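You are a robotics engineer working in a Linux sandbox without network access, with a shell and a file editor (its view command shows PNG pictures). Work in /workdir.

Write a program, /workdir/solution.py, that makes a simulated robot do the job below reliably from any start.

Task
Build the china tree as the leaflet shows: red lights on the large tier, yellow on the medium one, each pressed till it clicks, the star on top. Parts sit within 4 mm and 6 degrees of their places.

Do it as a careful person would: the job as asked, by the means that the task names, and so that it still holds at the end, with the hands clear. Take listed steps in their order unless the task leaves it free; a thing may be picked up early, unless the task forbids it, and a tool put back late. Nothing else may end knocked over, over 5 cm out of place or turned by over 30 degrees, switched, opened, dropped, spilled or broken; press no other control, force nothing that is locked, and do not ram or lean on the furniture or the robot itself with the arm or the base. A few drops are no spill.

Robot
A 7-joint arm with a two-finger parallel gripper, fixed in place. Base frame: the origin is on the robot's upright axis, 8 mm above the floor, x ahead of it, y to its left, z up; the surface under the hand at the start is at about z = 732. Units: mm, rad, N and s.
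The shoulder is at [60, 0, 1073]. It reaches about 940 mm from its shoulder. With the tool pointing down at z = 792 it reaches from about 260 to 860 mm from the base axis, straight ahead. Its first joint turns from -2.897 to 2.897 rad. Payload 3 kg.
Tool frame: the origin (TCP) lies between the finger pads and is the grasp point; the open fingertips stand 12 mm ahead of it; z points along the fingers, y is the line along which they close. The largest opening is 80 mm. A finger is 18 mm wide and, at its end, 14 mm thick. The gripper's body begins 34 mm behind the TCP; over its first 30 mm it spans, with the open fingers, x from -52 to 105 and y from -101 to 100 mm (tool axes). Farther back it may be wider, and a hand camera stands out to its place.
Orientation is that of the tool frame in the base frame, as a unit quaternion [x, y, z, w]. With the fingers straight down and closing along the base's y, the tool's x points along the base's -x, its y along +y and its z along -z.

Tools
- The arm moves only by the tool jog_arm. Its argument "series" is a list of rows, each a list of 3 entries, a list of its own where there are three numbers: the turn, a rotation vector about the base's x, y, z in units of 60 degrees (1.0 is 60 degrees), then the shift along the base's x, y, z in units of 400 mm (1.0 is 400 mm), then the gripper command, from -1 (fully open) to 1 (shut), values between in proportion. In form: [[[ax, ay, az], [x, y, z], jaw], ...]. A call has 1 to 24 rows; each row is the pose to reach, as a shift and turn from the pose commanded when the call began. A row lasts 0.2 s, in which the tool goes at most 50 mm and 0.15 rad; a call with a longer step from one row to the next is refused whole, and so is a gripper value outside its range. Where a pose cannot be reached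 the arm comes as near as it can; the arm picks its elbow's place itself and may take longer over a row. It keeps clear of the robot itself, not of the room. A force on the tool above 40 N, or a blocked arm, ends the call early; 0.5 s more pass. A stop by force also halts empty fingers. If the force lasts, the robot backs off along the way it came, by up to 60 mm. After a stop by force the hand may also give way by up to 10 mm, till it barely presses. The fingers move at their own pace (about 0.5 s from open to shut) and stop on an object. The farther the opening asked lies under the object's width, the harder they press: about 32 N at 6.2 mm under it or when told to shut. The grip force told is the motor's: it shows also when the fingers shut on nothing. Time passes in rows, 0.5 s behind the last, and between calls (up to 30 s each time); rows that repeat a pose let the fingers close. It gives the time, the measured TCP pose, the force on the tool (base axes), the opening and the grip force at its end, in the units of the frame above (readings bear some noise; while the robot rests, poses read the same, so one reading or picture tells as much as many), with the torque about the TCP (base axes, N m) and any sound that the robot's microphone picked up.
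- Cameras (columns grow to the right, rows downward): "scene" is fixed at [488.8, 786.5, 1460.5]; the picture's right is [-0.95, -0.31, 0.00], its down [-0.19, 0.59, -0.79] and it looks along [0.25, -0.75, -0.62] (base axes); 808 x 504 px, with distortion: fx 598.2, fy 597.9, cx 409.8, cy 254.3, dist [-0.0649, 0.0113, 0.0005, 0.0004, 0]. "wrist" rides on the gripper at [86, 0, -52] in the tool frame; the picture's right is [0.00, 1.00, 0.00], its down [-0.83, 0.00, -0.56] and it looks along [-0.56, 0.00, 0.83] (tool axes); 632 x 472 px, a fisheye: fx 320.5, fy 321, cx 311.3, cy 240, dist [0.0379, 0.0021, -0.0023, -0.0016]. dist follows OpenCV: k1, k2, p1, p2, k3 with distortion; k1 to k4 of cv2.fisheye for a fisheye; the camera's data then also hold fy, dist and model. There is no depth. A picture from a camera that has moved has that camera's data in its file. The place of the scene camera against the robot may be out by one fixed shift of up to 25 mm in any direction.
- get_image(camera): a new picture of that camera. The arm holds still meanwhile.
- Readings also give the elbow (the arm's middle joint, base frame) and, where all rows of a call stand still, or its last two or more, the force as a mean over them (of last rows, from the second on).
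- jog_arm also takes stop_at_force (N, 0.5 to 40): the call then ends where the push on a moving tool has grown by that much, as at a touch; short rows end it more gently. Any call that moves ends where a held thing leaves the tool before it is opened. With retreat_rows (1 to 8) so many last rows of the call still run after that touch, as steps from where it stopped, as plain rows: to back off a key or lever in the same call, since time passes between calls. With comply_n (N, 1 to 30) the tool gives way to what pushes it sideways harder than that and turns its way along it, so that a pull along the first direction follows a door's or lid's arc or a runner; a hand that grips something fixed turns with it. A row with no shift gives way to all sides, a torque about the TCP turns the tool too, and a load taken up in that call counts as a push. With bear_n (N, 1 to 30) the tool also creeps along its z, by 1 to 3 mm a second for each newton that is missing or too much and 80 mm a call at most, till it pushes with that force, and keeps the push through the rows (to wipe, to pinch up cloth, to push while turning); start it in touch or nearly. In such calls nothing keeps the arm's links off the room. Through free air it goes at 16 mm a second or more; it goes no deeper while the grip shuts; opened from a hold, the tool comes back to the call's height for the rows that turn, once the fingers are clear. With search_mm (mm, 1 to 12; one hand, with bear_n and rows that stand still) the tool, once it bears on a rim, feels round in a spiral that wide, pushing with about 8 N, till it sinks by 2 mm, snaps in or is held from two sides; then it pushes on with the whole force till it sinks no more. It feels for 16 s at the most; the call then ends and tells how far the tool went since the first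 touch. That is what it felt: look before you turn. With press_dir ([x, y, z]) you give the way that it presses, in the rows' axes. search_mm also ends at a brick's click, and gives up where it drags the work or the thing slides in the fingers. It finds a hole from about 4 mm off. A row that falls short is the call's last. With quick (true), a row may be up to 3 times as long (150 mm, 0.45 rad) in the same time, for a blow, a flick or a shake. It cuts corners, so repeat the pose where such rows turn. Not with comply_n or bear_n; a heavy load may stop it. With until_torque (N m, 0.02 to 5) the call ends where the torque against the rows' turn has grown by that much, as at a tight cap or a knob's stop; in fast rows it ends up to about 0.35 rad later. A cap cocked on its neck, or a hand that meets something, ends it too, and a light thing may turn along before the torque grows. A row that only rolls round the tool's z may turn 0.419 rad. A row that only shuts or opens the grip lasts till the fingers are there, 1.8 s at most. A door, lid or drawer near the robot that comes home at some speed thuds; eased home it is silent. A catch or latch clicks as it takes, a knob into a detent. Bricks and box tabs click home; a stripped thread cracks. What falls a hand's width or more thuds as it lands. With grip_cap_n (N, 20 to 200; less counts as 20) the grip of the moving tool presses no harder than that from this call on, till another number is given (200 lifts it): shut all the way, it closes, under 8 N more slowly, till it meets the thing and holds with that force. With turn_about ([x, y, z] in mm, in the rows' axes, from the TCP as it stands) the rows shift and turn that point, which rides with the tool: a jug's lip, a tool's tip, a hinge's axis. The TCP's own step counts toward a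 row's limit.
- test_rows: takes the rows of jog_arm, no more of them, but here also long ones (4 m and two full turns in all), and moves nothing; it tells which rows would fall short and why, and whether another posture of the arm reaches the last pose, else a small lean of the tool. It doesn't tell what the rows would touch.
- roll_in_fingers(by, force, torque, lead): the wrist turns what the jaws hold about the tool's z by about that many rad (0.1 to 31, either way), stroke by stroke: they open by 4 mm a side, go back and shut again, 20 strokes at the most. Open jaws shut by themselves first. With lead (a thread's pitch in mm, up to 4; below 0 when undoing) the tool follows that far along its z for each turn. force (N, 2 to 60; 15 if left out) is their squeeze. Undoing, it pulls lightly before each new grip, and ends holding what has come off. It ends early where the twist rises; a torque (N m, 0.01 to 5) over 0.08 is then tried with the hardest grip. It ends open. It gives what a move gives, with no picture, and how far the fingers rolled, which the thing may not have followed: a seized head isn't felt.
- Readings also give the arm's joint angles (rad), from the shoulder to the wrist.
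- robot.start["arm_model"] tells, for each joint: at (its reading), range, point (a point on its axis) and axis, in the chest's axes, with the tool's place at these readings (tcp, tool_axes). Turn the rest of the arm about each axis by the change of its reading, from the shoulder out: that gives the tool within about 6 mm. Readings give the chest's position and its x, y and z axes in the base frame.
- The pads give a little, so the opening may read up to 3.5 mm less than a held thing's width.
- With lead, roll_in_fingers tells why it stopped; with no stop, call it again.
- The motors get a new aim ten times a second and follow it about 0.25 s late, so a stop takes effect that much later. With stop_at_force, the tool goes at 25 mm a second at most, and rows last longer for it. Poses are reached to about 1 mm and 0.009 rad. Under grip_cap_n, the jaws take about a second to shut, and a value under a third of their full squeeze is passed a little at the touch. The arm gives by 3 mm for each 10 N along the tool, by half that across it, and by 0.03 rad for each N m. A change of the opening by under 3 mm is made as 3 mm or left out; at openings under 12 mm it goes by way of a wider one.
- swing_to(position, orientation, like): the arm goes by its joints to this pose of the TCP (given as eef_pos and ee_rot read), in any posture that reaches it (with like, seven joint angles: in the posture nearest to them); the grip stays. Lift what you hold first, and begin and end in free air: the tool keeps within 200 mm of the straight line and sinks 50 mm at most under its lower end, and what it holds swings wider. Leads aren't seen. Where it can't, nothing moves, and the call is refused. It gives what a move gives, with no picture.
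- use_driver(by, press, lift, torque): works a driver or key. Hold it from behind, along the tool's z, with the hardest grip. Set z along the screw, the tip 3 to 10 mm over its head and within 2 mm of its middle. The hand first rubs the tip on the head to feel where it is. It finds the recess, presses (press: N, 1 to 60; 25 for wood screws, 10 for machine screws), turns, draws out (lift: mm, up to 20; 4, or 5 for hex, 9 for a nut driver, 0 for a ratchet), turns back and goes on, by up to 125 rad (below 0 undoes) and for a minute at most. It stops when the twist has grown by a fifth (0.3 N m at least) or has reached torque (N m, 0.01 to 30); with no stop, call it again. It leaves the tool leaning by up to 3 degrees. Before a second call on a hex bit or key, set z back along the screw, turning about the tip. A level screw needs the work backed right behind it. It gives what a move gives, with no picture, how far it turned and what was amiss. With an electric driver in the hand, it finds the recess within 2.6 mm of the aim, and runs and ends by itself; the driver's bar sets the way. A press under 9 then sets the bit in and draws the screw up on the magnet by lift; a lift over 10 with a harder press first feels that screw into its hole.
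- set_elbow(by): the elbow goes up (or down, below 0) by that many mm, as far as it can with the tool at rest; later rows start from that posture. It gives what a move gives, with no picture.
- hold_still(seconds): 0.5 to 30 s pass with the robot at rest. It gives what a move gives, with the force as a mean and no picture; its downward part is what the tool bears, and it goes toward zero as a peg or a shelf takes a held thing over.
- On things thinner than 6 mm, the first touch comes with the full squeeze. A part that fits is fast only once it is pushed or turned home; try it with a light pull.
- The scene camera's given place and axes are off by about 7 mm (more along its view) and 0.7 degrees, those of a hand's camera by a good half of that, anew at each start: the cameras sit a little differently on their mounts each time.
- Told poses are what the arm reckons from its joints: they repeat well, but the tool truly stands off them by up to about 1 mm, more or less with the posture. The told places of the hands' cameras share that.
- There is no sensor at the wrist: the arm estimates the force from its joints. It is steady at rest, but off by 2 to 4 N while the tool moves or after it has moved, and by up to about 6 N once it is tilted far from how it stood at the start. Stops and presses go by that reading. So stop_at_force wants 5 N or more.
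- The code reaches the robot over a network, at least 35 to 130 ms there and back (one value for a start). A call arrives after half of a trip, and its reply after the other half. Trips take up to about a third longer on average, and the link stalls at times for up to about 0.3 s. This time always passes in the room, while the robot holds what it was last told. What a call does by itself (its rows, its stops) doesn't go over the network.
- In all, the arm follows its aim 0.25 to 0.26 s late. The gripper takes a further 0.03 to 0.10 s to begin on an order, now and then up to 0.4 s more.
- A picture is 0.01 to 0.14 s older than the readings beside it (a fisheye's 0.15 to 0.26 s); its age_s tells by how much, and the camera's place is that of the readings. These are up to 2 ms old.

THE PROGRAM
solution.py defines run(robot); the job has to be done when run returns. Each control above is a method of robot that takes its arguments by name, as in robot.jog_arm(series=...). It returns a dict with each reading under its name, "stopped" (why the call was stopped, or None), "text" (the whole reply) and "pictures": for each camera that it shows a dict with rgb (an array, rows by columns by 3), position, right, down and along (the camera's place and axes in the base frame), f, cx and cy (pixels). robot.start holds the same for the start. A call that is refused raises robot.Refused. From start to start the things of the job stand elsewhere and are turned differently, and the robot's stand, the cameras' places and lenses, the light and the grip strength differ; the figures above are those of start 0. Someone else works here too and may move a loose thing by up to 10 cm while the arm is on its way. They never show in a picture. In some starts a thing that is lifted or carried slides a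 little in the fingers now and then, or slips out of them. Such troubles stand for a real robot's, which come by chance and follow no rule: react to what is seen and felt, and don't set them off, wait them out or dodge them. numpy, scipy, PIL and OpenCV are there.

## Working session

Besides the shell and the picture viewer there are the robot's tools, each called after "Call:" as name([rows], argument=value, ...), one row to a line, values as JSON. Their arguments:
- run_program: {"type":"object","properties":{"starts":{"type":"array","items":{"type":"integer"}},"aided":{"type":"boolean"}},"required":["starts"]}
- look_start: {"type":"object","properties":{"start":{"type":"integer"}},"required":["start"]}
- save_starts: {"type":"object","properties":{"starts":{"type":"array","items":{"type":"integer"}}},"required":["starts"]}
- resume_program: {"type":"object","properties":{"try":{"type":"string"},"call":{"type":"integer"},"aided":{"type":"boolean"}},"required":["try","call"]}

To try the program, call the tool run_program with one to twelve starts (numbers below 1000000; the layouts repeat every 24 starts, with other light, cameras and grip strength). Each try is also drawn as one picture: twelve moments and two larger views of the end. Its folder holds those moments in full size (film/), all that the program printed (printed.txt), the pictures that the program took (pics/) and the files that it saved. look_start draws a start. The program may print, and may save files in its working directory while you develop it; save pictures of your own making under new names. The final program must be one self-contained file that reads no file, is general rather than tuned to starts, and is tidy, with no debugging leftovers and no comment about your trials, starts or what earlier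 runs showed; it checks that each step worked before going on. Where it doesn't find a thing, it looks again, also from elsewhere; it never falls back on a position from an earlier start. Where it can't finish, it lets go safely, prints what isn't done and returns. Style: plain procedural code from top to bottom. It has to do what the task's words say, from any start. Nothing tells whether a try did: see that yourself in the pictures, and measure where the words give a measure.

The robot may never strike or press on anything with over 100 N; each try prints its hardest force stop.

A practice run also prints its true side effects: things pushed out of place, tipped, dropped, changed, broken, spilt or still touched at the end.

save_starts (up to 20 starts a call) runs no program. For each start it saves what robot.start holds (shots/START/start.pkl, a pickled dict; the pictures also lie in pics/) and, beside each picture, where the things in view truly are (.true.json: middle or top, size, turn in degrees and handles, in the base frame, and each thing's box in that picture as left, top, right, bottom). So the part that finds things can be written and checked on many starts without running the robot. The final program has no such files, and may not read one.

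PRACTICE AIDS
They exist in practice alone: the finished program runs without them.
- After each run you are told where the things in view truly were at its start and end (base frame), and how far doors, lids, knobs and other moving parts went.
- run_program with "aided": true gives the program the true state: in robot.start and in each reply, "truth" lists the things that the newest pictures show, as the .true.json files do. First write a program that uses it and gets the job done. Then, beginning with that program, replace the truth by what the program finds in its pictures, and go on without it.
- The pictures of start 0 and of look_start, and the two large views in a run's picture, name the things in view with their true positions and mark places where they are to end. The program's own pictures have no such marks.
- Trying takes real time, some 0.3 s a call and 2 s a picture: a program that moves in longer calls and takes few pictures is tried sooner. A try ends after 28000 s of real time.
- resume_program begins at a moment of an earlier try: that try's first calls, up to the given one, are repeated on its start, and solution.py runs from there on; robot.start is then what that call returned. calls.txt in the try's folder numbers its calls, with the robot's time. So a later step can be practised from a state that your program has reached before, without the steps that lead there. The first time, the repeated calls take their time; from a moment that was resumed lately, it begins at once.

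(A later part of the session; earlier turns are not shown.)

```bash
cd /workdir && cat mk.sh && cat src/a_head.py src/b_vision.py src/c_hand.py
```

```text
#!/bin/bash
cd /workdir; cat src/*.py | sed -e :a -e '/^\n*$/{$d;N;ba' -e '}' > solution.py
if [ "$1" != final ]; then cat dev/debug.py >> solution.py; [ -n "$1" ] && echo "_RESUME = ('$1', $2)" >> solution.py && grep "== step $2 " runs/$1/log.txt; fi
python -c "import ast;ast.parse(open('solution.py').read())"
"""Build the china tree in the order of its leaflet.

The hand camera finds and measures every part. A lying light is taken with the
hand leaning over it, turned upright and started in its socket while the tier
still stands firm on the table. Once the tier is stacked, one fingertip presses
each light till it clicks, while the other keeps the tier from tipping.
Units are mm, rad and N, in the base frame.
"""
from contextlib import suppress

import cv2
import numpy as np
from scipy import ndimage
from scipy.optimize import least_squares
from scipy.spatial.transform import Rotation

DEG = np.pi / 180
UP = np.array([0.0, 0.0, 1.0])

# The parts. A tier's origin is the middle of its foot; it has eight lobes, and its
# sockets lie on its x and y axes. A light's or the star's origin is its shoulder.
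RIM_RADIUS = {"large": 92.2, "medium": 63.8, "small": 38.9}
RIM_HEIGHT = 9.5
SOCKET_RADIUS = {"large": 89.3, "medium": 62.4}
SOCKET_HEIGHT = 24.0
SEAT_HEIGHT = {"large": 34.0, "medium": 58.0, "small": 54.0, "star": 84.0}
NECK = {"plinth": (20, 74), "large": (53, 73), "medium": (39, 69), "small": (20, 81)}  # width, height
PROFILE = {  # height over radius
    "plinth": ([0, 10, 11, 27, 28, 55, 74], [87, 84, 45, 45, 34, 28, 12]),
    "large": ([0, 26.5, 27, 34, 80, 97, 105], [78, 78, 58, 57, 24, 24, 8]),
    "medium": ([0, 19.5, 20, 26, 53, 70, 75], [74, 74, 54, 53, 24, 24, 8]),
    "small": ([0, 10, 11, 41, 49], [84, 84, 66, 10, 8]),
}
LIGHTS = ("red", "yellow")
COLOUR = {"large": "red", "medium": "yellow"}
LIGHT_RADIUS = 6.2
LIGHT_SHAPE = np.array([[-10, 2.4], [-9, 3], [-6, 3], [-3, 3], [-0.1, 3], [0, 6.1], [3, 6.2], [7, 6.2], [11, 6.2],
                        [14.5, 5.9], [18, 4.9], [20, 4.1], [22, 3.2], [24, 2.2], [26.3, 1], [27, 0.1]])
LYING = np.array([[0.0, 0, 1], [1, 0, 0], [0, 1, 0]])
STAR_RADIUS = 26.0
MIDDLE = 28.0  # the star's middle, and about that of a tier
STEM = {"red": 10.0, "yellow": 10.0, "star": 13.0}
BLOCK_SIZE = np.array([220.0, 75.0, 20.0])
BLOCK_HOLES = np.array([[x, y, 20.0] for y in (-20, 20) for x in (-83.6, -45.5, -7.5, 30.6)])
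STAR_HOLE = np.array([82.0, 0.0, 20.0])
RESTS_ON = {"large": "plinth", "medium": "large", "small": "medium", "star": "small"}
TABLE_ABOUT = 738.0

# The hand, and how it holds things.
CAMERA = np.array([86.0, 0.0, -52.0])
FINGERTIP = 12.3
TILTS = np.array([0, -45, -35, -25, -12, 12, 24]) * DEG
PICK_LEAN = 50 * DEG
UPRIGHT_TILT = np.pi / 2 - PICK_LEAN
START_DEPTH = 4.8
STAR_GRIP = 31.0
LEDGE = {  # where a fingertip holds a tier down (toward the socket, up), and the opening that spans to the socket
    "large": (33.0, 58.0, 39.0),
    "medium": (-24.0, 54.0, 78.0),
}

arm = {}     # the robot, its kinematics, the commanded pose and the last reading
eye = {}     # the table's colour and the camera mount's error
world = {}   # the table's height, the parts and the map of everything else


class Trouble(Exception):
    """A step did not work out."""


class NoRoom(Trouble):
    """The hand cannot get at something."""


# ---------------------------------------------------------------- geometry

def unit(v):
    v = np.asarray(v, float)
    return v / (np.linalg.norm(v, axis=-1, keepdims=True) + 1e-12)


def turn(vector):
    return Rotation.from_rotvec(vector).as_matrix()


def turn_z(angle):
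    return turn(np.multiply.outer(angle, UP))


def level(angle):
    """The level unit vector(s) at this heading."""
    return np.stack([np.cos(angle), np.sin(angle), np.zeros_like(angle, float)], -1)


def heading(v):
    return np.arctan2(v[..., 1], v[..., 0])


def apart(a, b):
    """Distance seen from above."""
    return np.linalg.norm((a - b)[..., :2], axis=-1)


def wrap(angle, period=2 * np.pi):
    return (angle + period / 2) % period - period / 2


def circle(count):
    return np.arange(count) * 2 * np.pi / count


def combinations(*values):
    return [v.ravel() for v in np.meshgrid(*values, indexing="ij")]


def tool_axes(azimuth, tilt):
    """Tool orientation(s) with the camera looking toward azimuth. With a positive tilt the
    fingers point that way too; with a negative one the hand leans that way."""
    return turn_z(azimuth) @ turn(np.multiply.outer(np.pi - np.asarray(tilt), [0, 1.0, 0]))


def new_part(kind, position, axes, state="loose"):
    return {"kind": kind, "pos": np.array(position, float), "axes": axes, "state": state}


def on_part(part, points):
    return np.asarray(points) @ part["axes"].T + part["pos"]


def yaw_of(part):
    return heading(part["axes"][:, 0])


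def lean_of(part):
    return np.arccos(np.clip(part["axes"][2, 2], -1, 1))


def rim(kind, count, outward=0.0):
    angle = circle(count)
    radius = RIM_RADIUS[kind] * (1 + 0.05 * np.cos(8 * angle)) + outward
    return level(angle) * radius[:, None] + RIM_HEIGHT * UP


def middle_of(part):
    return on_part(part, (8.5 if part["kind"] in LIGHTS else MIDDLE) * UP)


def sockets(kind):
    return level(circle(4)) * SOCKET_RADIUS[kind] + SOCKET_HEIGHT * UP


# ---------------------------------------------------------------- pictures

def camera_pose(picture, mount=None):
    """The camera's place and axes (rows), corrected by the mount's error."""
    mount = eye["mount"] if mount is None else mount
    return picture["position"] + mount[:3] @ picture["axes"], turn(mount[3:] * DEG).T @ picture["axes"]


def project(picture, points, mount=None):
    place, axes = camera_pose(picture, mount)
    seen = (points - place) @ axes.T
    radius = np.hypot(seen[..., 0], seen[..., 1]) + 1e-9
    angle = np.minimum(np.arctan2(radius, seen[..., 2]), 1.4)
    scale = angle * np.polyval([*picture["dist"][3::-1], 1], angle ** 2) / radius
    return seen[..., :2] * scale[..., None] * [picture["f"], picture["fy"]] + [picture["cx"], picture["cy"]]


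def sample(image, pixels):
    return ndimage.map_coordinates(image, [pixels[..., 1], pixels[..., 0]], order=1, output=np.float32)


def ramp(value, low, high):
    return np.clip((value - low) / (high - low), 0, 1)


def blank_out(mask, pixels):
    cv2.fillConvexPoly(mask, cv2.convexHull(pixels.reshape(-1, 2).astype(np.int32)), 0)


def develop(raw):
    """Add to a picture how much each pixel looks like each material, and where the hand hides the view."""
    picture = dict(raw, position=np.array(raw["position"], float))
    picture["axes"] = Rotation.from_matrix([raw["right"], raw["down"], raw["along"]]).as_matrix()
    position, axes, opening = raw["hand"]
    clear = np.zeros(raw["rgb"].shape[:2], np.uint8)
    cv2.circle(clear, (int(raw["cx"]), int(raw["cy"])), int(1.07 * raw["f"]), 1, -1)
    for piece in finger_pieces(opening) + [box_points([20], np.linspace(-100, 100, 9), [-35, -70])]:
        blank_out(clear, project(picture, piece @ axes.T + position))
    margin = 9 if eye["mount"].any() else 41
    picture["clear"] = cv2.erode(clear, np.ones((margin, margin), np.uint8))

    logs = np.log(cv2.GaussianBlur(raw["rgb"].astype(np.float32), (0, 0), 0.8) + 4)
    chroma = logs[..., ::2] - logs[..., 1:2]
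    if "wood" not in eye:
        eye["wood"] = np.median(chroma[picture["clear"] > 0], axis=0)
    warm, blue = np.moveaxis(chroma - eye["wood"], -1, 0)
    soft_warm, soft_blue = cv2.blur(warm, (3, 3)), cv2.blur(blue, (3, 3))
    picture["dark"] = -raw["rgb"][..., 0].astype(np.float32) / 100
    picture["shade"] = -logs[..., 1]
    picture["green"] = ramp(-warm, 0.08, 0.18) * ramp(blue, 0.3, 0.2)
    picture["red"] = ramp(warm + 0.8 * np.minimum(blue, 0.1), 0.25, 0.7)
    picture["yellow"] = picture["star"] = ramp(-blue - 0.7 * abs(warm), 0.08, 0.4)
    picture["teak"] = ramp(warm, 0.1, 0.22)
    picture["white"] = ramp(soft_blue, 0.02, 0.1) * ramp(abs(soft_warm + 0.04), 0.12, 0.07)
    picture["wood"] = ramp(abs(soft_warm), 0.09, 0.05) * ramp(abs(soft_blue + 0.03), 0.105, 0.075)
    return picture


def looks_like(pictures, colour, points):
    """For each picture how much each point has this colour; nan where it is out of view."""
    values = []
    for picture in pictures:
        pixels = project(picture, points)
        values.append(np.where(sample(picture["clear"], pixels) > 0.99, sample(picture[colour], pixels), np.nan))
    return np.array(values)


def mean_seen(values, axis=None, unseen=0.0):
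    return (np.nansum(values, axis) + 1e-6 * unseen) / (np.sum(~np.isnan(values), axis) + 1e-6)


def level_grid(centre, reach, pitch):
    steps = np.arange(-round(reach / pitch), round(reach / pitch) + 1) * pitch
    return np.stack(np.meshgrid(steps, steps, [0.0], indexing="ij"), -1)[:, :, 0] + centre


def mean_under(image, mask):
    return cv2.filter2D(image.astype(np.float32), -1, (mask / mask.sum()).astype(np.float32),
                        borderType=cv2.BORDER_CONSTANT)


# ---------------------------------------------------------------- measuring by edges

def outlines(part, viewpoint):
    """The colour that fills a part's outlines, the outlines (closed curves) and which points face the camera."""
    kind = part["kind"]
    if kind == "block":
        curves = on_part(part, BLOCK_HOLES[:, None] + 3.2 * level(circle(16)))
        return "dark", curves, np.ones(curves.shape[:2], bool)
    if kind == "plinth":
        curves = on_part(part, 73 * level(circle(120)) + 8.5 * UP)[None]
        return "white", curves, np.ones(curves.shape[:2], bool)
    view = (viewpoint - part["pos"]) @ part["axes"]
    points = rim(kind, 160)
    slope = np.sum((view - points)[:, :2] * unit(points[:, :2]), 1) / (view[2] - RIM_HEIGHT)
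    facing = (slope > (-0.3 if kind == "small" else -0.6)) & (slope < 1.3)
    return "dark", on_part(part, points)[None], facing[None]


def find_edges(picture, part, reach, mount):
    """Search across a part's predicted outlines for the true ones."""
    colour, curves, facing = outlines(part, camera_pose(picture, mount)[0])
    pixels = project(picture, curves, mount)
    tangent = unit(np.roll(pixels, -1, 1) - np.roll(pixels, 1, 1))
    normal = tangent[..., ::-1] * [1, -1]
    normal *= np.sign(np.sum(normal * (pixels - pixels.mean(1, keepdims=True)), (1, 2), keepdims=True))
    steps = np.arange(-reach - 1, reach + 1.01, 0.2)
    lines = pixels[:, :, None] + normal[:, :, None] * steps[:, None]
    drop = -5 * ndimage.gaussian_filter1d(sample(picture[colour], lines), 4, order=1, mode="nearest")
    facing = facing & (sample(picture["clear"], lines).min(-1) > 0.99)
    return pixels + normal * steps[drop.argmax(-1)][..., None], normal, facing & (drop.max(-1) > 0.06), facing


def fit(part, pictures, freedom, frame=np.eye(3), reaches=(6, 3, 2), mount_freedom=(0,) * 6):
    """Fit a part's pose, and the camera's mount if that is left free, to the edges in the pictures.

    A freedom is the expected error along and about the frame's axes (mm, degrees). Returns the
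    part at its new pose, the mount, and the share of its visible outline that lies on an edge."""
    scale = np.array([*freedom, *mount_freedom], float)
    free = np.flatnonzero(scale)

    def apply(x):
        change = np.zeros(12)
        change[free] = x * scale[free]
        moved = dict(part, pos=part["pos"] + frame @ change[:3], axes=turn(frame @ change[3:6] * DEG) @ part["axes"])
        return moved, eye["mount"] + change[6:]

    def misfit(x, edges):
        moved, mount = apply(x)
        gaps = [0.3 * x]
        for picture, (pixels, normal, found, _) in zip(pictures, edges):
            curves = outlines(moved, camera_pose(picture, mount)[0])[1]
            gaps.append(np.sum((project(picture, curves, mount) - pixels) * normal, -1)[found])
        return np.concatenate(gaps)

    x = np.zeros(len(free))
    for reach in reaches:
        moved, mount = apply(x)
        edges = [find_edges(picture, moved, reach, mount) for picture in pictures]
        x = least_squares(misfit, x, loss="soft_l1" if reach > 3 else "cauchy", f_scale=0.6, args=(edges,),
                          max_nfev=25).x
    on_edge = np.sum(abs(misfit(x, edges)[len(x):]) < 1.0)
    return *apply(x), on_edge / sum(max(visible.sum(), 0.3 * visible.size) for *_, visible in edges)


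# ---------------------------------------------------------------- finding the parts

def find_shape(kind, pictures, centre, reach):
    """Roughly find the plinth, a tier or the block, with its foot at the centre's height,
    by its colour, its size and the bare table round it."""
    colour, height = {"plinth": ("white", 9), "block": ("teak", 16)}.get(kind, ("green", RIM_HEIGHT))
    grid = level_grid(centre + height * UP, reach + 130, 4)
    inside = mean_seen(looks_like(pictures, colour, grid), 0, 0.4)
    around = np.nan_to_num(np.fmax.reduce(looks_like(pictures, "wood", grid)), nan=0.5)
    offsets = level_grid(0, 140, 4)
    best_score, best = 0.4, None
    for yaw in np.arange(0, 180, 4) * DEG if kind == "block" else [0.0]:
        if kind == "block":
            beyond = (abs(offsets @ turn_z(yaw)) - BLOCK_SIZE / 2)[..., :2].max(-1)
        else:
            beyond = np.linalg.norm(offsets, axis=-1) - RIM_RADIUS.get(kind, 74)
        score = mean_under(inside, (beyond < 0) & (beyond > -30)) - mean_under(inside, (beyond > 2) & (beyond < 16))
        if centre[2] < world["table"] + 20:
            score *= ramp(mean_under(around, (beyond > 12) & (beyond < 26)), 0.1, 0.5)
        if score.max() > best_score:
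            position = grid.reshape(-1, 3)[score.argmax()] - height * UP
            best_score, best = score.max(), new_part(kind, position, turn_z(yaw))
    return best


def hole_contrast(pictures, centres):
    """How much darker than their edge these spots are."""
    middle = looks_like(pictures, "shade", centres[..., None, :] + 1.3 * level(circle(3)))
    edge = looks_like(pictures, "shade", centres[..., None, :] + 5.5 * level(circle(6)))
    return mean_seen(np.clip(middle.mean(-1) - edge.mean(-1), -0.2, 0.6), (0, -1))


def align(part, pictures):
    """Settle a roughly found part: a tier by its lobes and sockets, the block by its holes."""
    kind = part["kind"]
    if kind == "plinth":
        return part
    shifts = level_grid(part["pos"], 12, 2).reshape(-1, 1, 1, 3)
    if kind == "block":
        axes = turn_z(yaw_of(part) + np.add(*combinations([0, 180], np.arange(-6, 7, 2))) * DEG)
        score = hole_contrast(pictures, shifts + BLOCK_HOLES @ axes.transpose(0, 2, 1))
    else:
        axes = turn_z(np.arange(0, 45, 5) * DEG)
        inner, outer = (looks_like(pictures, "dark", shifts + rim(kind, 64, outward) @ axes.transpose(0, 2, 1))
                        for outward in (-2.5, 2.5))
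        score = mean_seen(np.clip(inner - outer, -0.6, 0.6), (0, -1))
    i, j = np.unravel_index(score.argmax(), score.shape)
    return dict(part, pos=shifts[i, 0, 0], axes=axes[j])
< truncated lines 350-392 >
... reach):
    """The lights of one colour that lie at the centre's height, the surest first."""
    grid = level_grid(centre, reach, 3)
    fill = mean_seen(looks_like(pictures, colour, grid), 0)
    radius = np.linalg.norm(level_grid(0, 30, 3), axis=-1)
    score = mean_under(fill, radius < 9) - 2 * mean_under(fill, (radius > 22) & (radius < 30))
    peaks = (score == ndimage.maximum_filter(score, 7)) & (score > 0.15) & (room_to_edge(grid) > 5)
    found = []
    for spot in grid[peaks][np.argsort(-score[peaks])][:10]:
        views = [picture for picture in pictures
                 if looks_like([picture], colour, spot + 3 * level(circle(6))).mean() > 0.3
                 and not np.isnan(looks_like([picture], colour, spot + 20 * level(circle(8))).sum())
                 and in_sight(camera_pose(picture)[0], spot)]
        if views:
            light, quality = match_light(colour, min(views, key=lambda p: apart(p["position"], spot)), spot)
            if quality > 0.7 and all(apart(middle_of(light), middle_of(other)) > 9 for other in found):
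                found.append(light)
    return found


def single_out(kind, picture):
    """The picture with the colour of a tier or the star as the sought one, and the other parts of that colour hidden."""
    clear = picture["clear"].copy()
    for other in lights_of("yellow") if kind == "star" else [world[tier] for tier in RIM_RADIUS if tier != kind]:
        radii, heights = np.array(PROFILE.get(other["kind"], ([8, 6], [-3, 30])))[..., None, None]
        blank_out(clear, project(picture, on_part(other, (radii + 4) * level(circle(16)) + heights * UP)))
    return dict(picture, clear=clear, sought=picture["star" if kind == "star" else "green"])


def spot_fallen(kind, pictures):
    """Roughly find a fallen tier or star: the spot that shows its colour in the most pictures."""
    pictures = [single_out(kind, picture) for picture in pictures]
    grid = level_grid(world["centre"], 700, 5)
    likely = ramp(room_to_edge(grid), 10, 50) * (apart(grid, arm["shoulder"]) < 900)
    best_score, best = 0.3, world[RESTS_ON[kind]]["pos"] + (SEAT_HEIGHT[kind] + MIDDLE) * UP
    for height in range(5, 200, 10):
        seen = looks_like(pictures, "sought", grid + height * UP)
        fill = np.nansum(seen, 0) / (np.sum(~np.isnan(seen), 0) + 1.5)
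        score = likely * ndimage.uniform_filter(fill, round(RIM_RADIUS.get(kind, 16) / 4))
        if height > 60:
            score *= apart(grid, world["plinth"]["pos"]) < 120
        if score.max() > best_score:
            best_score, best = score.max(), grid.reshape(-1, 3)[score.argmax()] + height * UP
    return best


def marks(kind):
    """Points of a tier or the star, from its middle. Those on its colour's border face one way; the others lie inside."""
    if kind == "star":
        corners = box_points([0], [-3, 3], [12, STAR_RADIUS - 7, STAR_RADIUS - 2]) @ turn(np.outer(circle(5), [0, 1, 0]))
        points = np.concatenate([*corners, box_points([-1.5, 1.5], [-1.5, 1.5], [-40, -34, -26])])
        return points, np.zeros_like(points)
    width, height = NECK[kind]
    points = [rim(kind, 48), rim(kind, 16, 7.5) - 8.5 * UP, (width / 2 - 2) * level(circle(12)) + height * UP]
    facing = [level(circle(48)) + 1.5 * UP, level(circle(16)) - 5 * UP, np.zeros((12, 3))]
    return np.concatenate(points) - MIDDLE * UP, np.concatenate(facing)


def fit_fallen(kind, pictures, spot):
    """Improve many guesses at a fallen part's pose by chance steps; give the best and its misfit in pixels."""
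    pictures = [single_out(kind, picture) for picture in pictures]
    masks = [picture["sought"] > 0.5 for picture in pictures]
    depths = [ndimage.distance_transform_edt(mask).clip(0, 2) - ndimage.distance_transform_edt(~mask) for mask in masks]
    points, facing = marks(kind)

    def misfit(middles, axes):
        placed, total = middles[:, None] + points @ axes.transpose(0, 2, 1), 0
        for depth, picture in zip(depths, pictures):
            seen = sample(depth, project(picture, placed).clip(0, np.subtract(depth.shape[::-1], 1)))
            hidden = np.sum((picture["position"] - placed) * (facing @ axes.transpose(0, 2, 1)), -1) < 0
            error = np.where(hidden, 2, np.where(facing.any(1), abs(seen), 2 - seen))
            total += 3 * np.log1p(error / 3).mean(1) / len(pictures)
        if kind in NECK:
            neck = placed[:, -1]
            total += ramp(np.minimum(distance_to_all(neck, [world[kind]]), neck[:, 2] - world["table"]), 0, -10)
            total += ramp(axes[:, 2, 2], -0.7, -0.8) - 0.5 * np.nan_to_num(looks_like(pictures, "sought", neck)).mean(0)
        return total

    chance, count = np.random.default_rng(0), 600
    middles, axes = np.tile(spot, (count, 1)), Rotation.from_quat(chance.normal(size=(count, 4))).as_matrix()
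    misfits = misfit(middles, axes)
    for step in np.geomspace(1, 0.015, 600):
        shifted = middles + chance.normal(0, 6 * step, (count, 3))
        turned = turn(chance.normal(0, step / 4, (count, 3))) @ axes
        tried = misfit(shifted, turned)
        better = tried < misfits
        middles[better], axes[better], misfits[better] = shifted[better], turned[better], tried[better]
    i = misfits.argmin()
    return new_part(kind, middles[i] - MIDDLE * axes[i, :, 2], axes[i]), misfits[i]


# ---------------------------------------------------------------- keeping clear of things

def box_points(xs, ys, zs):
    return np.stack(combinations(xs, ys, zs), -1).astype(float)


def finger_pieces(opening):
    """Points on the two pads and the two knuckles, in the tool frame."""
    pad = box_points([-9, 0, 9], [0, 7, 14], [FINGERTIP, 2, -8])
    knuckle = np.concatenate([box_points([-10, 10], [y - 10, y], [z])
                              for y, z in ((15, -8), (20, -17), (26, -26), (26, -35))])
    return [(piece + [0, opening / 2, 0]) * [1, side, 1] for piece in (pad, knuckle) for side in (-1, 1)]


def hand_points(opening):
    """Points of the whole hand in the tool frame, and the room that each needs round it."""
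    pieces = [(np.concatenate(finger_pieces(opening)), 1),
              (box_points([-20, 0, 20], np.linspace(-100, 100, 15), [-35]), 4),
              (box_points([0], np.linspace(-80, 80, 9), [-60, -90]), 28),
              (box_points([-53, -33], [-17, 0, 17], [-47, -66, -84]), 4),
              (np.array([[x, y, z] for x, z in ((98, -51), (112, -71), (77, -65), (55, -82)) for y in (-14, 0, 14)]), 4),
              (box_points([0], [0], [-140, -175, -210]), 56),
              (box_points([0], [-65], [-135]), 34)]
    return np.concatenate([p for p, _ in pieces]), np.concatenate([np.full(len(p), room) for p, room in pieces])


def profile_distances(kind):
    radius, height = np.mgrid[:260, :260]
    solid = height <= np.interp(radius, *PROFILE[kind], right=-1)
    return ndimage.distance_transform_edt(~solid) - ndimage.distance_transform_edt(solid)


PROFILE_DISTANCE = {kind: profile_distances(kind) for kind in PROFILE}


def distance_to(part, points):
    local = (points - part["pos"]) @ part["axes"]
    radius, height = np.hypot(local[..., 0], local[..., 1]), local[..., 2]
    if part["kind"] in PROFILE:
        return PROFILE_DISTANCE[part["kind"]][tuple(np.clip(np.rint([radius, height]), 0, 259).astype(int))]
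    if part["kind"] in LIGHTS:
        body = np.hypot(radius, height - np.clip(height, 3, 15)) - LIGHT_RADIUS
        return np.minimum(body, np.hypot(radius, height - np.clip(height, -8, 24)) - 3)
    size = BLOCK_SIZE if part["kind"] == "block" else np.array([56, 20, 56])
    beyond = abs(local - size[2] / 2 * UP) - size / 2
    return np.linalg.norm(np.maximum(beyond, 0), axis=-1) + np.minimum(beyond.max(-1), 0)


def all_parts():
    named = [world[kind] for kind in (*PROFILE, "block", "star") if kind in world]
    return [part for part in named + world["lights"] if part["state"] != "held"]


def lying_parts():
    return [part for part in all_parts() if part["state"] == ("loose" if part["kind"] in LIGHTS else "fallen")]


def map_lookup(values, points):
    cell = np.rint((points - world["map corner"]) / 10).astype(int)[..., :values.ndim]
    return values[tuple(np.moveaxis(np.clip(cell, 0, np.array(values.shape) - 1), -1, 0))]


def room_to_edge(points):
    """How far these points are inside the bare table top."""
    return map_lookup(world["table map"], points)


def distance_to_all(points, ignore=()):
    distance = map_lookup(world["room map"], points)
    low, high = points.reshape(-1, 3).min(0), points.reshape(-1, 3).max(0)
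    for part in all_parts():
        near = np.linalg.norm(part["pos"] - np.clip(part["pos"], low, high)) < (60 if part["kind"] in LIGHTS else 200)
        if near and not any(part is other for other in ignore):
            distance = np.minimum(distance, distance_to(part, points))
    return distance


def in_sight(camera, spot, room=0.5):
    """Whether the line from the camera to a spot passes all but the lying parts with this much room."""
    ray = spot + np.outer(np.arange(8, 200, 3), unit(camera - spot))
    return distance_to_all(ray, lying_parts()).min() > room


def map_room(pictures):
    """Carve the space over the table: a point that is seen against bare table or floor is empty."""
    grid = level_grid(world["centre"], 800, 10)
    known = np.min([distance_to(part, grid * [1, 1, 0] + part["pos"] * UP) for part in all_parts()], 0) < 40
    bare = ndimage.binary_closing(np.fmax.reduce(looks_like(pictures, "wood", grid)) > 0.5, iterations=2) | known
    labels, _ = ndimage.label(ndimage.binary_opening(bare, iterations=2))
    bare = labels == np.bincount(labels[known]).argmax()
    solid = ~bare & (apart(grid, arm["shoulder"]) > 500)
    layers = []
    for height in range(0, 300, 10):
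        points = grid[solid] + height * UP
        wood, warm, red = (looks_like(pictures, colour, points) for colour in ("wood", "teak", "red"))
        empty = ((wood > 0.7) | (warm > 0.9) & (red < 0.6)).any(0)
        solid[solid] = ~empty & ~np.isnan(wood).all(0) if height == 0 else ~empty
        layers.append(ndimage.binary_opening(solid, np.ones((2, 2))))
    voxels = np.pad(np.stack(layers, -1), ((0, 0), (0, 0), (0, 14)))
    world["map corner"] = grid[0, 0]
    world["table map"] = 10 * ndimage.distance_transform_edt(bare)
    world["room map"] = 10 * ndimage.distance_transform_edt(~voxels) - 14


def hand_gap(positions, axes, opening, ignore=()):
    """The free room round the hand at each pose; the table counts only where the body would touch it."""
    local, room = hand_points(opening)
    points = positions[:, None] + local @ axes.transpose(0, 2, 1)
    gap = (distance_to_all(points, ignore) - room).min(1)
    over_table = (points[..., 2] - world["table"] - room)[:, room > 1].min(1)
    return np.where(over_table < -1, -1, gap)


def arm_gap(joints):
    """The free room round the wrist and the forearm."""
    _, _, pivots, axes = forward(joints)
    elbow, wrist = pivots[:, 3], pivots[:, 5]
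    points = np.stack([wrist + 60 * axes[:, 5], wrist - 60 * axes[:, 5]]
                      + [wrist + share * (elbow - wrist) for share in (0, 0.2, 0.4, 0.6)], 1)
    return np.minimum(distance_to_all(points), points[..., 2] - world["table"]).min(1) - 75


# ---------------------------------------------------------------- the arm's postures

def forward(joints):
    """The tool's place and axes, and each joint's pivot and axis, for rows of joint angles."""
    rotation, shift = np.eye(3), np.zeros((len(joints), 3))
    pivots, axes = [], []
    for pivot, axis, angle in zip(arm["pivots"], arm["joint axes"], (joints - arm["model angles"]).T):
        pivots.append(rotation @ pivot + shift)
        rotation = rotation @ turn(np.outer(angle, axis))
        axes.append(rotation @ axis)
        shift = pivots[-1] - rotation @ pivot
    return rotation @ arm["model tcp"] + shift, rotation @ arm["model axes"], np.stack(pivots, 1), np.stack(axes, 1)


def inverse(positions, axes, joints=None):
    """Joint angles, with the elbow up, for rows of tool poses, and which of the poses are reached."""
    low, high = arm["limits"]
    if joints is None:
        joints = np.tile([0, 0.5, 0, 1.9, 0, 0.7, 0], (len(positions), 1))
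        joints[:, 0] = heading(positions - 200 * axes[:, :, 2] - arm["shoulder"])
        yaw = np.arctan2(-axes[:, 1, 0] - axes[:, 0, 1], axes[:, 1, 1] - axes[:, 0, 0])
        middle = (low[6] + high[6]) / 2
        joints[:, 6] = middle + wrap(joints[:, 0] - yaw - middle)
    joints = np.clip(joints, low, high)
    for _ in range(30):
        tcp, tool, pivots, joint_axes = forward(joints)
        error = np.hstack([(positions - tcp) / 400, Rotation.from_matrix(axes @ tool.transpose(0, 2, 1)).as_rotvec()])
        effect = np.concatenate([np.cross(joint_axes, tcp[:, None] - pivots) / 400, joint_axes], 2)
        ease = np.clip(np.minimum(joints - low, high - joints) / 0.15, 0.02, 1) * [1, 1, 0.05, 1, 1, 1, 1]
        eased = effect * ease[..., None]
        step = (eased @ np.linalg.solve(effect.transpose(0, 2, 1) @ eased + 2e-4 * np.eye(6), error[..., None]))[..., 0]
        joints = np.clip(joints + step / np.maximum(1, abs(step).max(1, keepdims=True) / 0.4), low, high)
    return joints, np.linalg.norm(error, axis=1) < 0.003


def rank(positions, axes, cost, opening, hover, ignore=(), near=None):
    """The poses that the hand can come down to from a height of hover, the best first."""
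    positions = np.broadcast_to(positions, (len(axes), 3))
    index = np.flatnonzero(np.linalg.norm(positions - 207 * axes[:, :, 2] - arm["shoulder"], axis=1) < 810)
    if len(index):
        gap = hand_gap(positions[index], axes[index], opening, ignore)
        index, gap = index[gap > 0], gap[gap > 0]
    if not len(index):
        return []
    positions, axes, cost = positions[index], axes[index], np.broadcast_to(cost, len(axes))[index]
    below, reached = inverse(positions, axes)
    above, reached_above = inverse(positions + hover * UP, axes, below)
    good = reached & reached_above & (abs(above - below).max(1) < 0.7) & (arm_gap(below) > 0)
    good &= (hand_gap(positions + hover * UP, axes, 80, ignore) > 0) & (abs(below[:, 0]) < 2.05)
    for refused in arm["refused"]:
        good &= abs(above - refused).max(1) > 0.3
    near = np.array(arm["reading"]["joint angles"]) if near is None else near
    low, high = arm["limits"]
    cost = (cost + 4 * ramp(gap, 10, 0) ** 2 + 3 * abs(below[:, 2]) + 6 * ramp(below[:, 3], 1.2, 0.5)
            + 3 * ramp(abs(below[:, 0]), 1.5, 2) + 2 * ramp(np.minimum(below - low, high - below)[:, 4:].min(1), 0.3, 0)
            + abs(above - near) @ [0.1, 0.1, 0.1, 0.1, 0.3, 0.3, 0.2])
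    return [{"pos": positions[i], "axes": axes[i], "hover": hover, "joints": above[i], "cost": cost[i], "index": index[i]}
            for i in np.argsort(cost) if good[i]]


def best(poses, purpose):
    if not poses:
        raise NoRoom("no room or reach to " + purpose)
    return poses[0]
```

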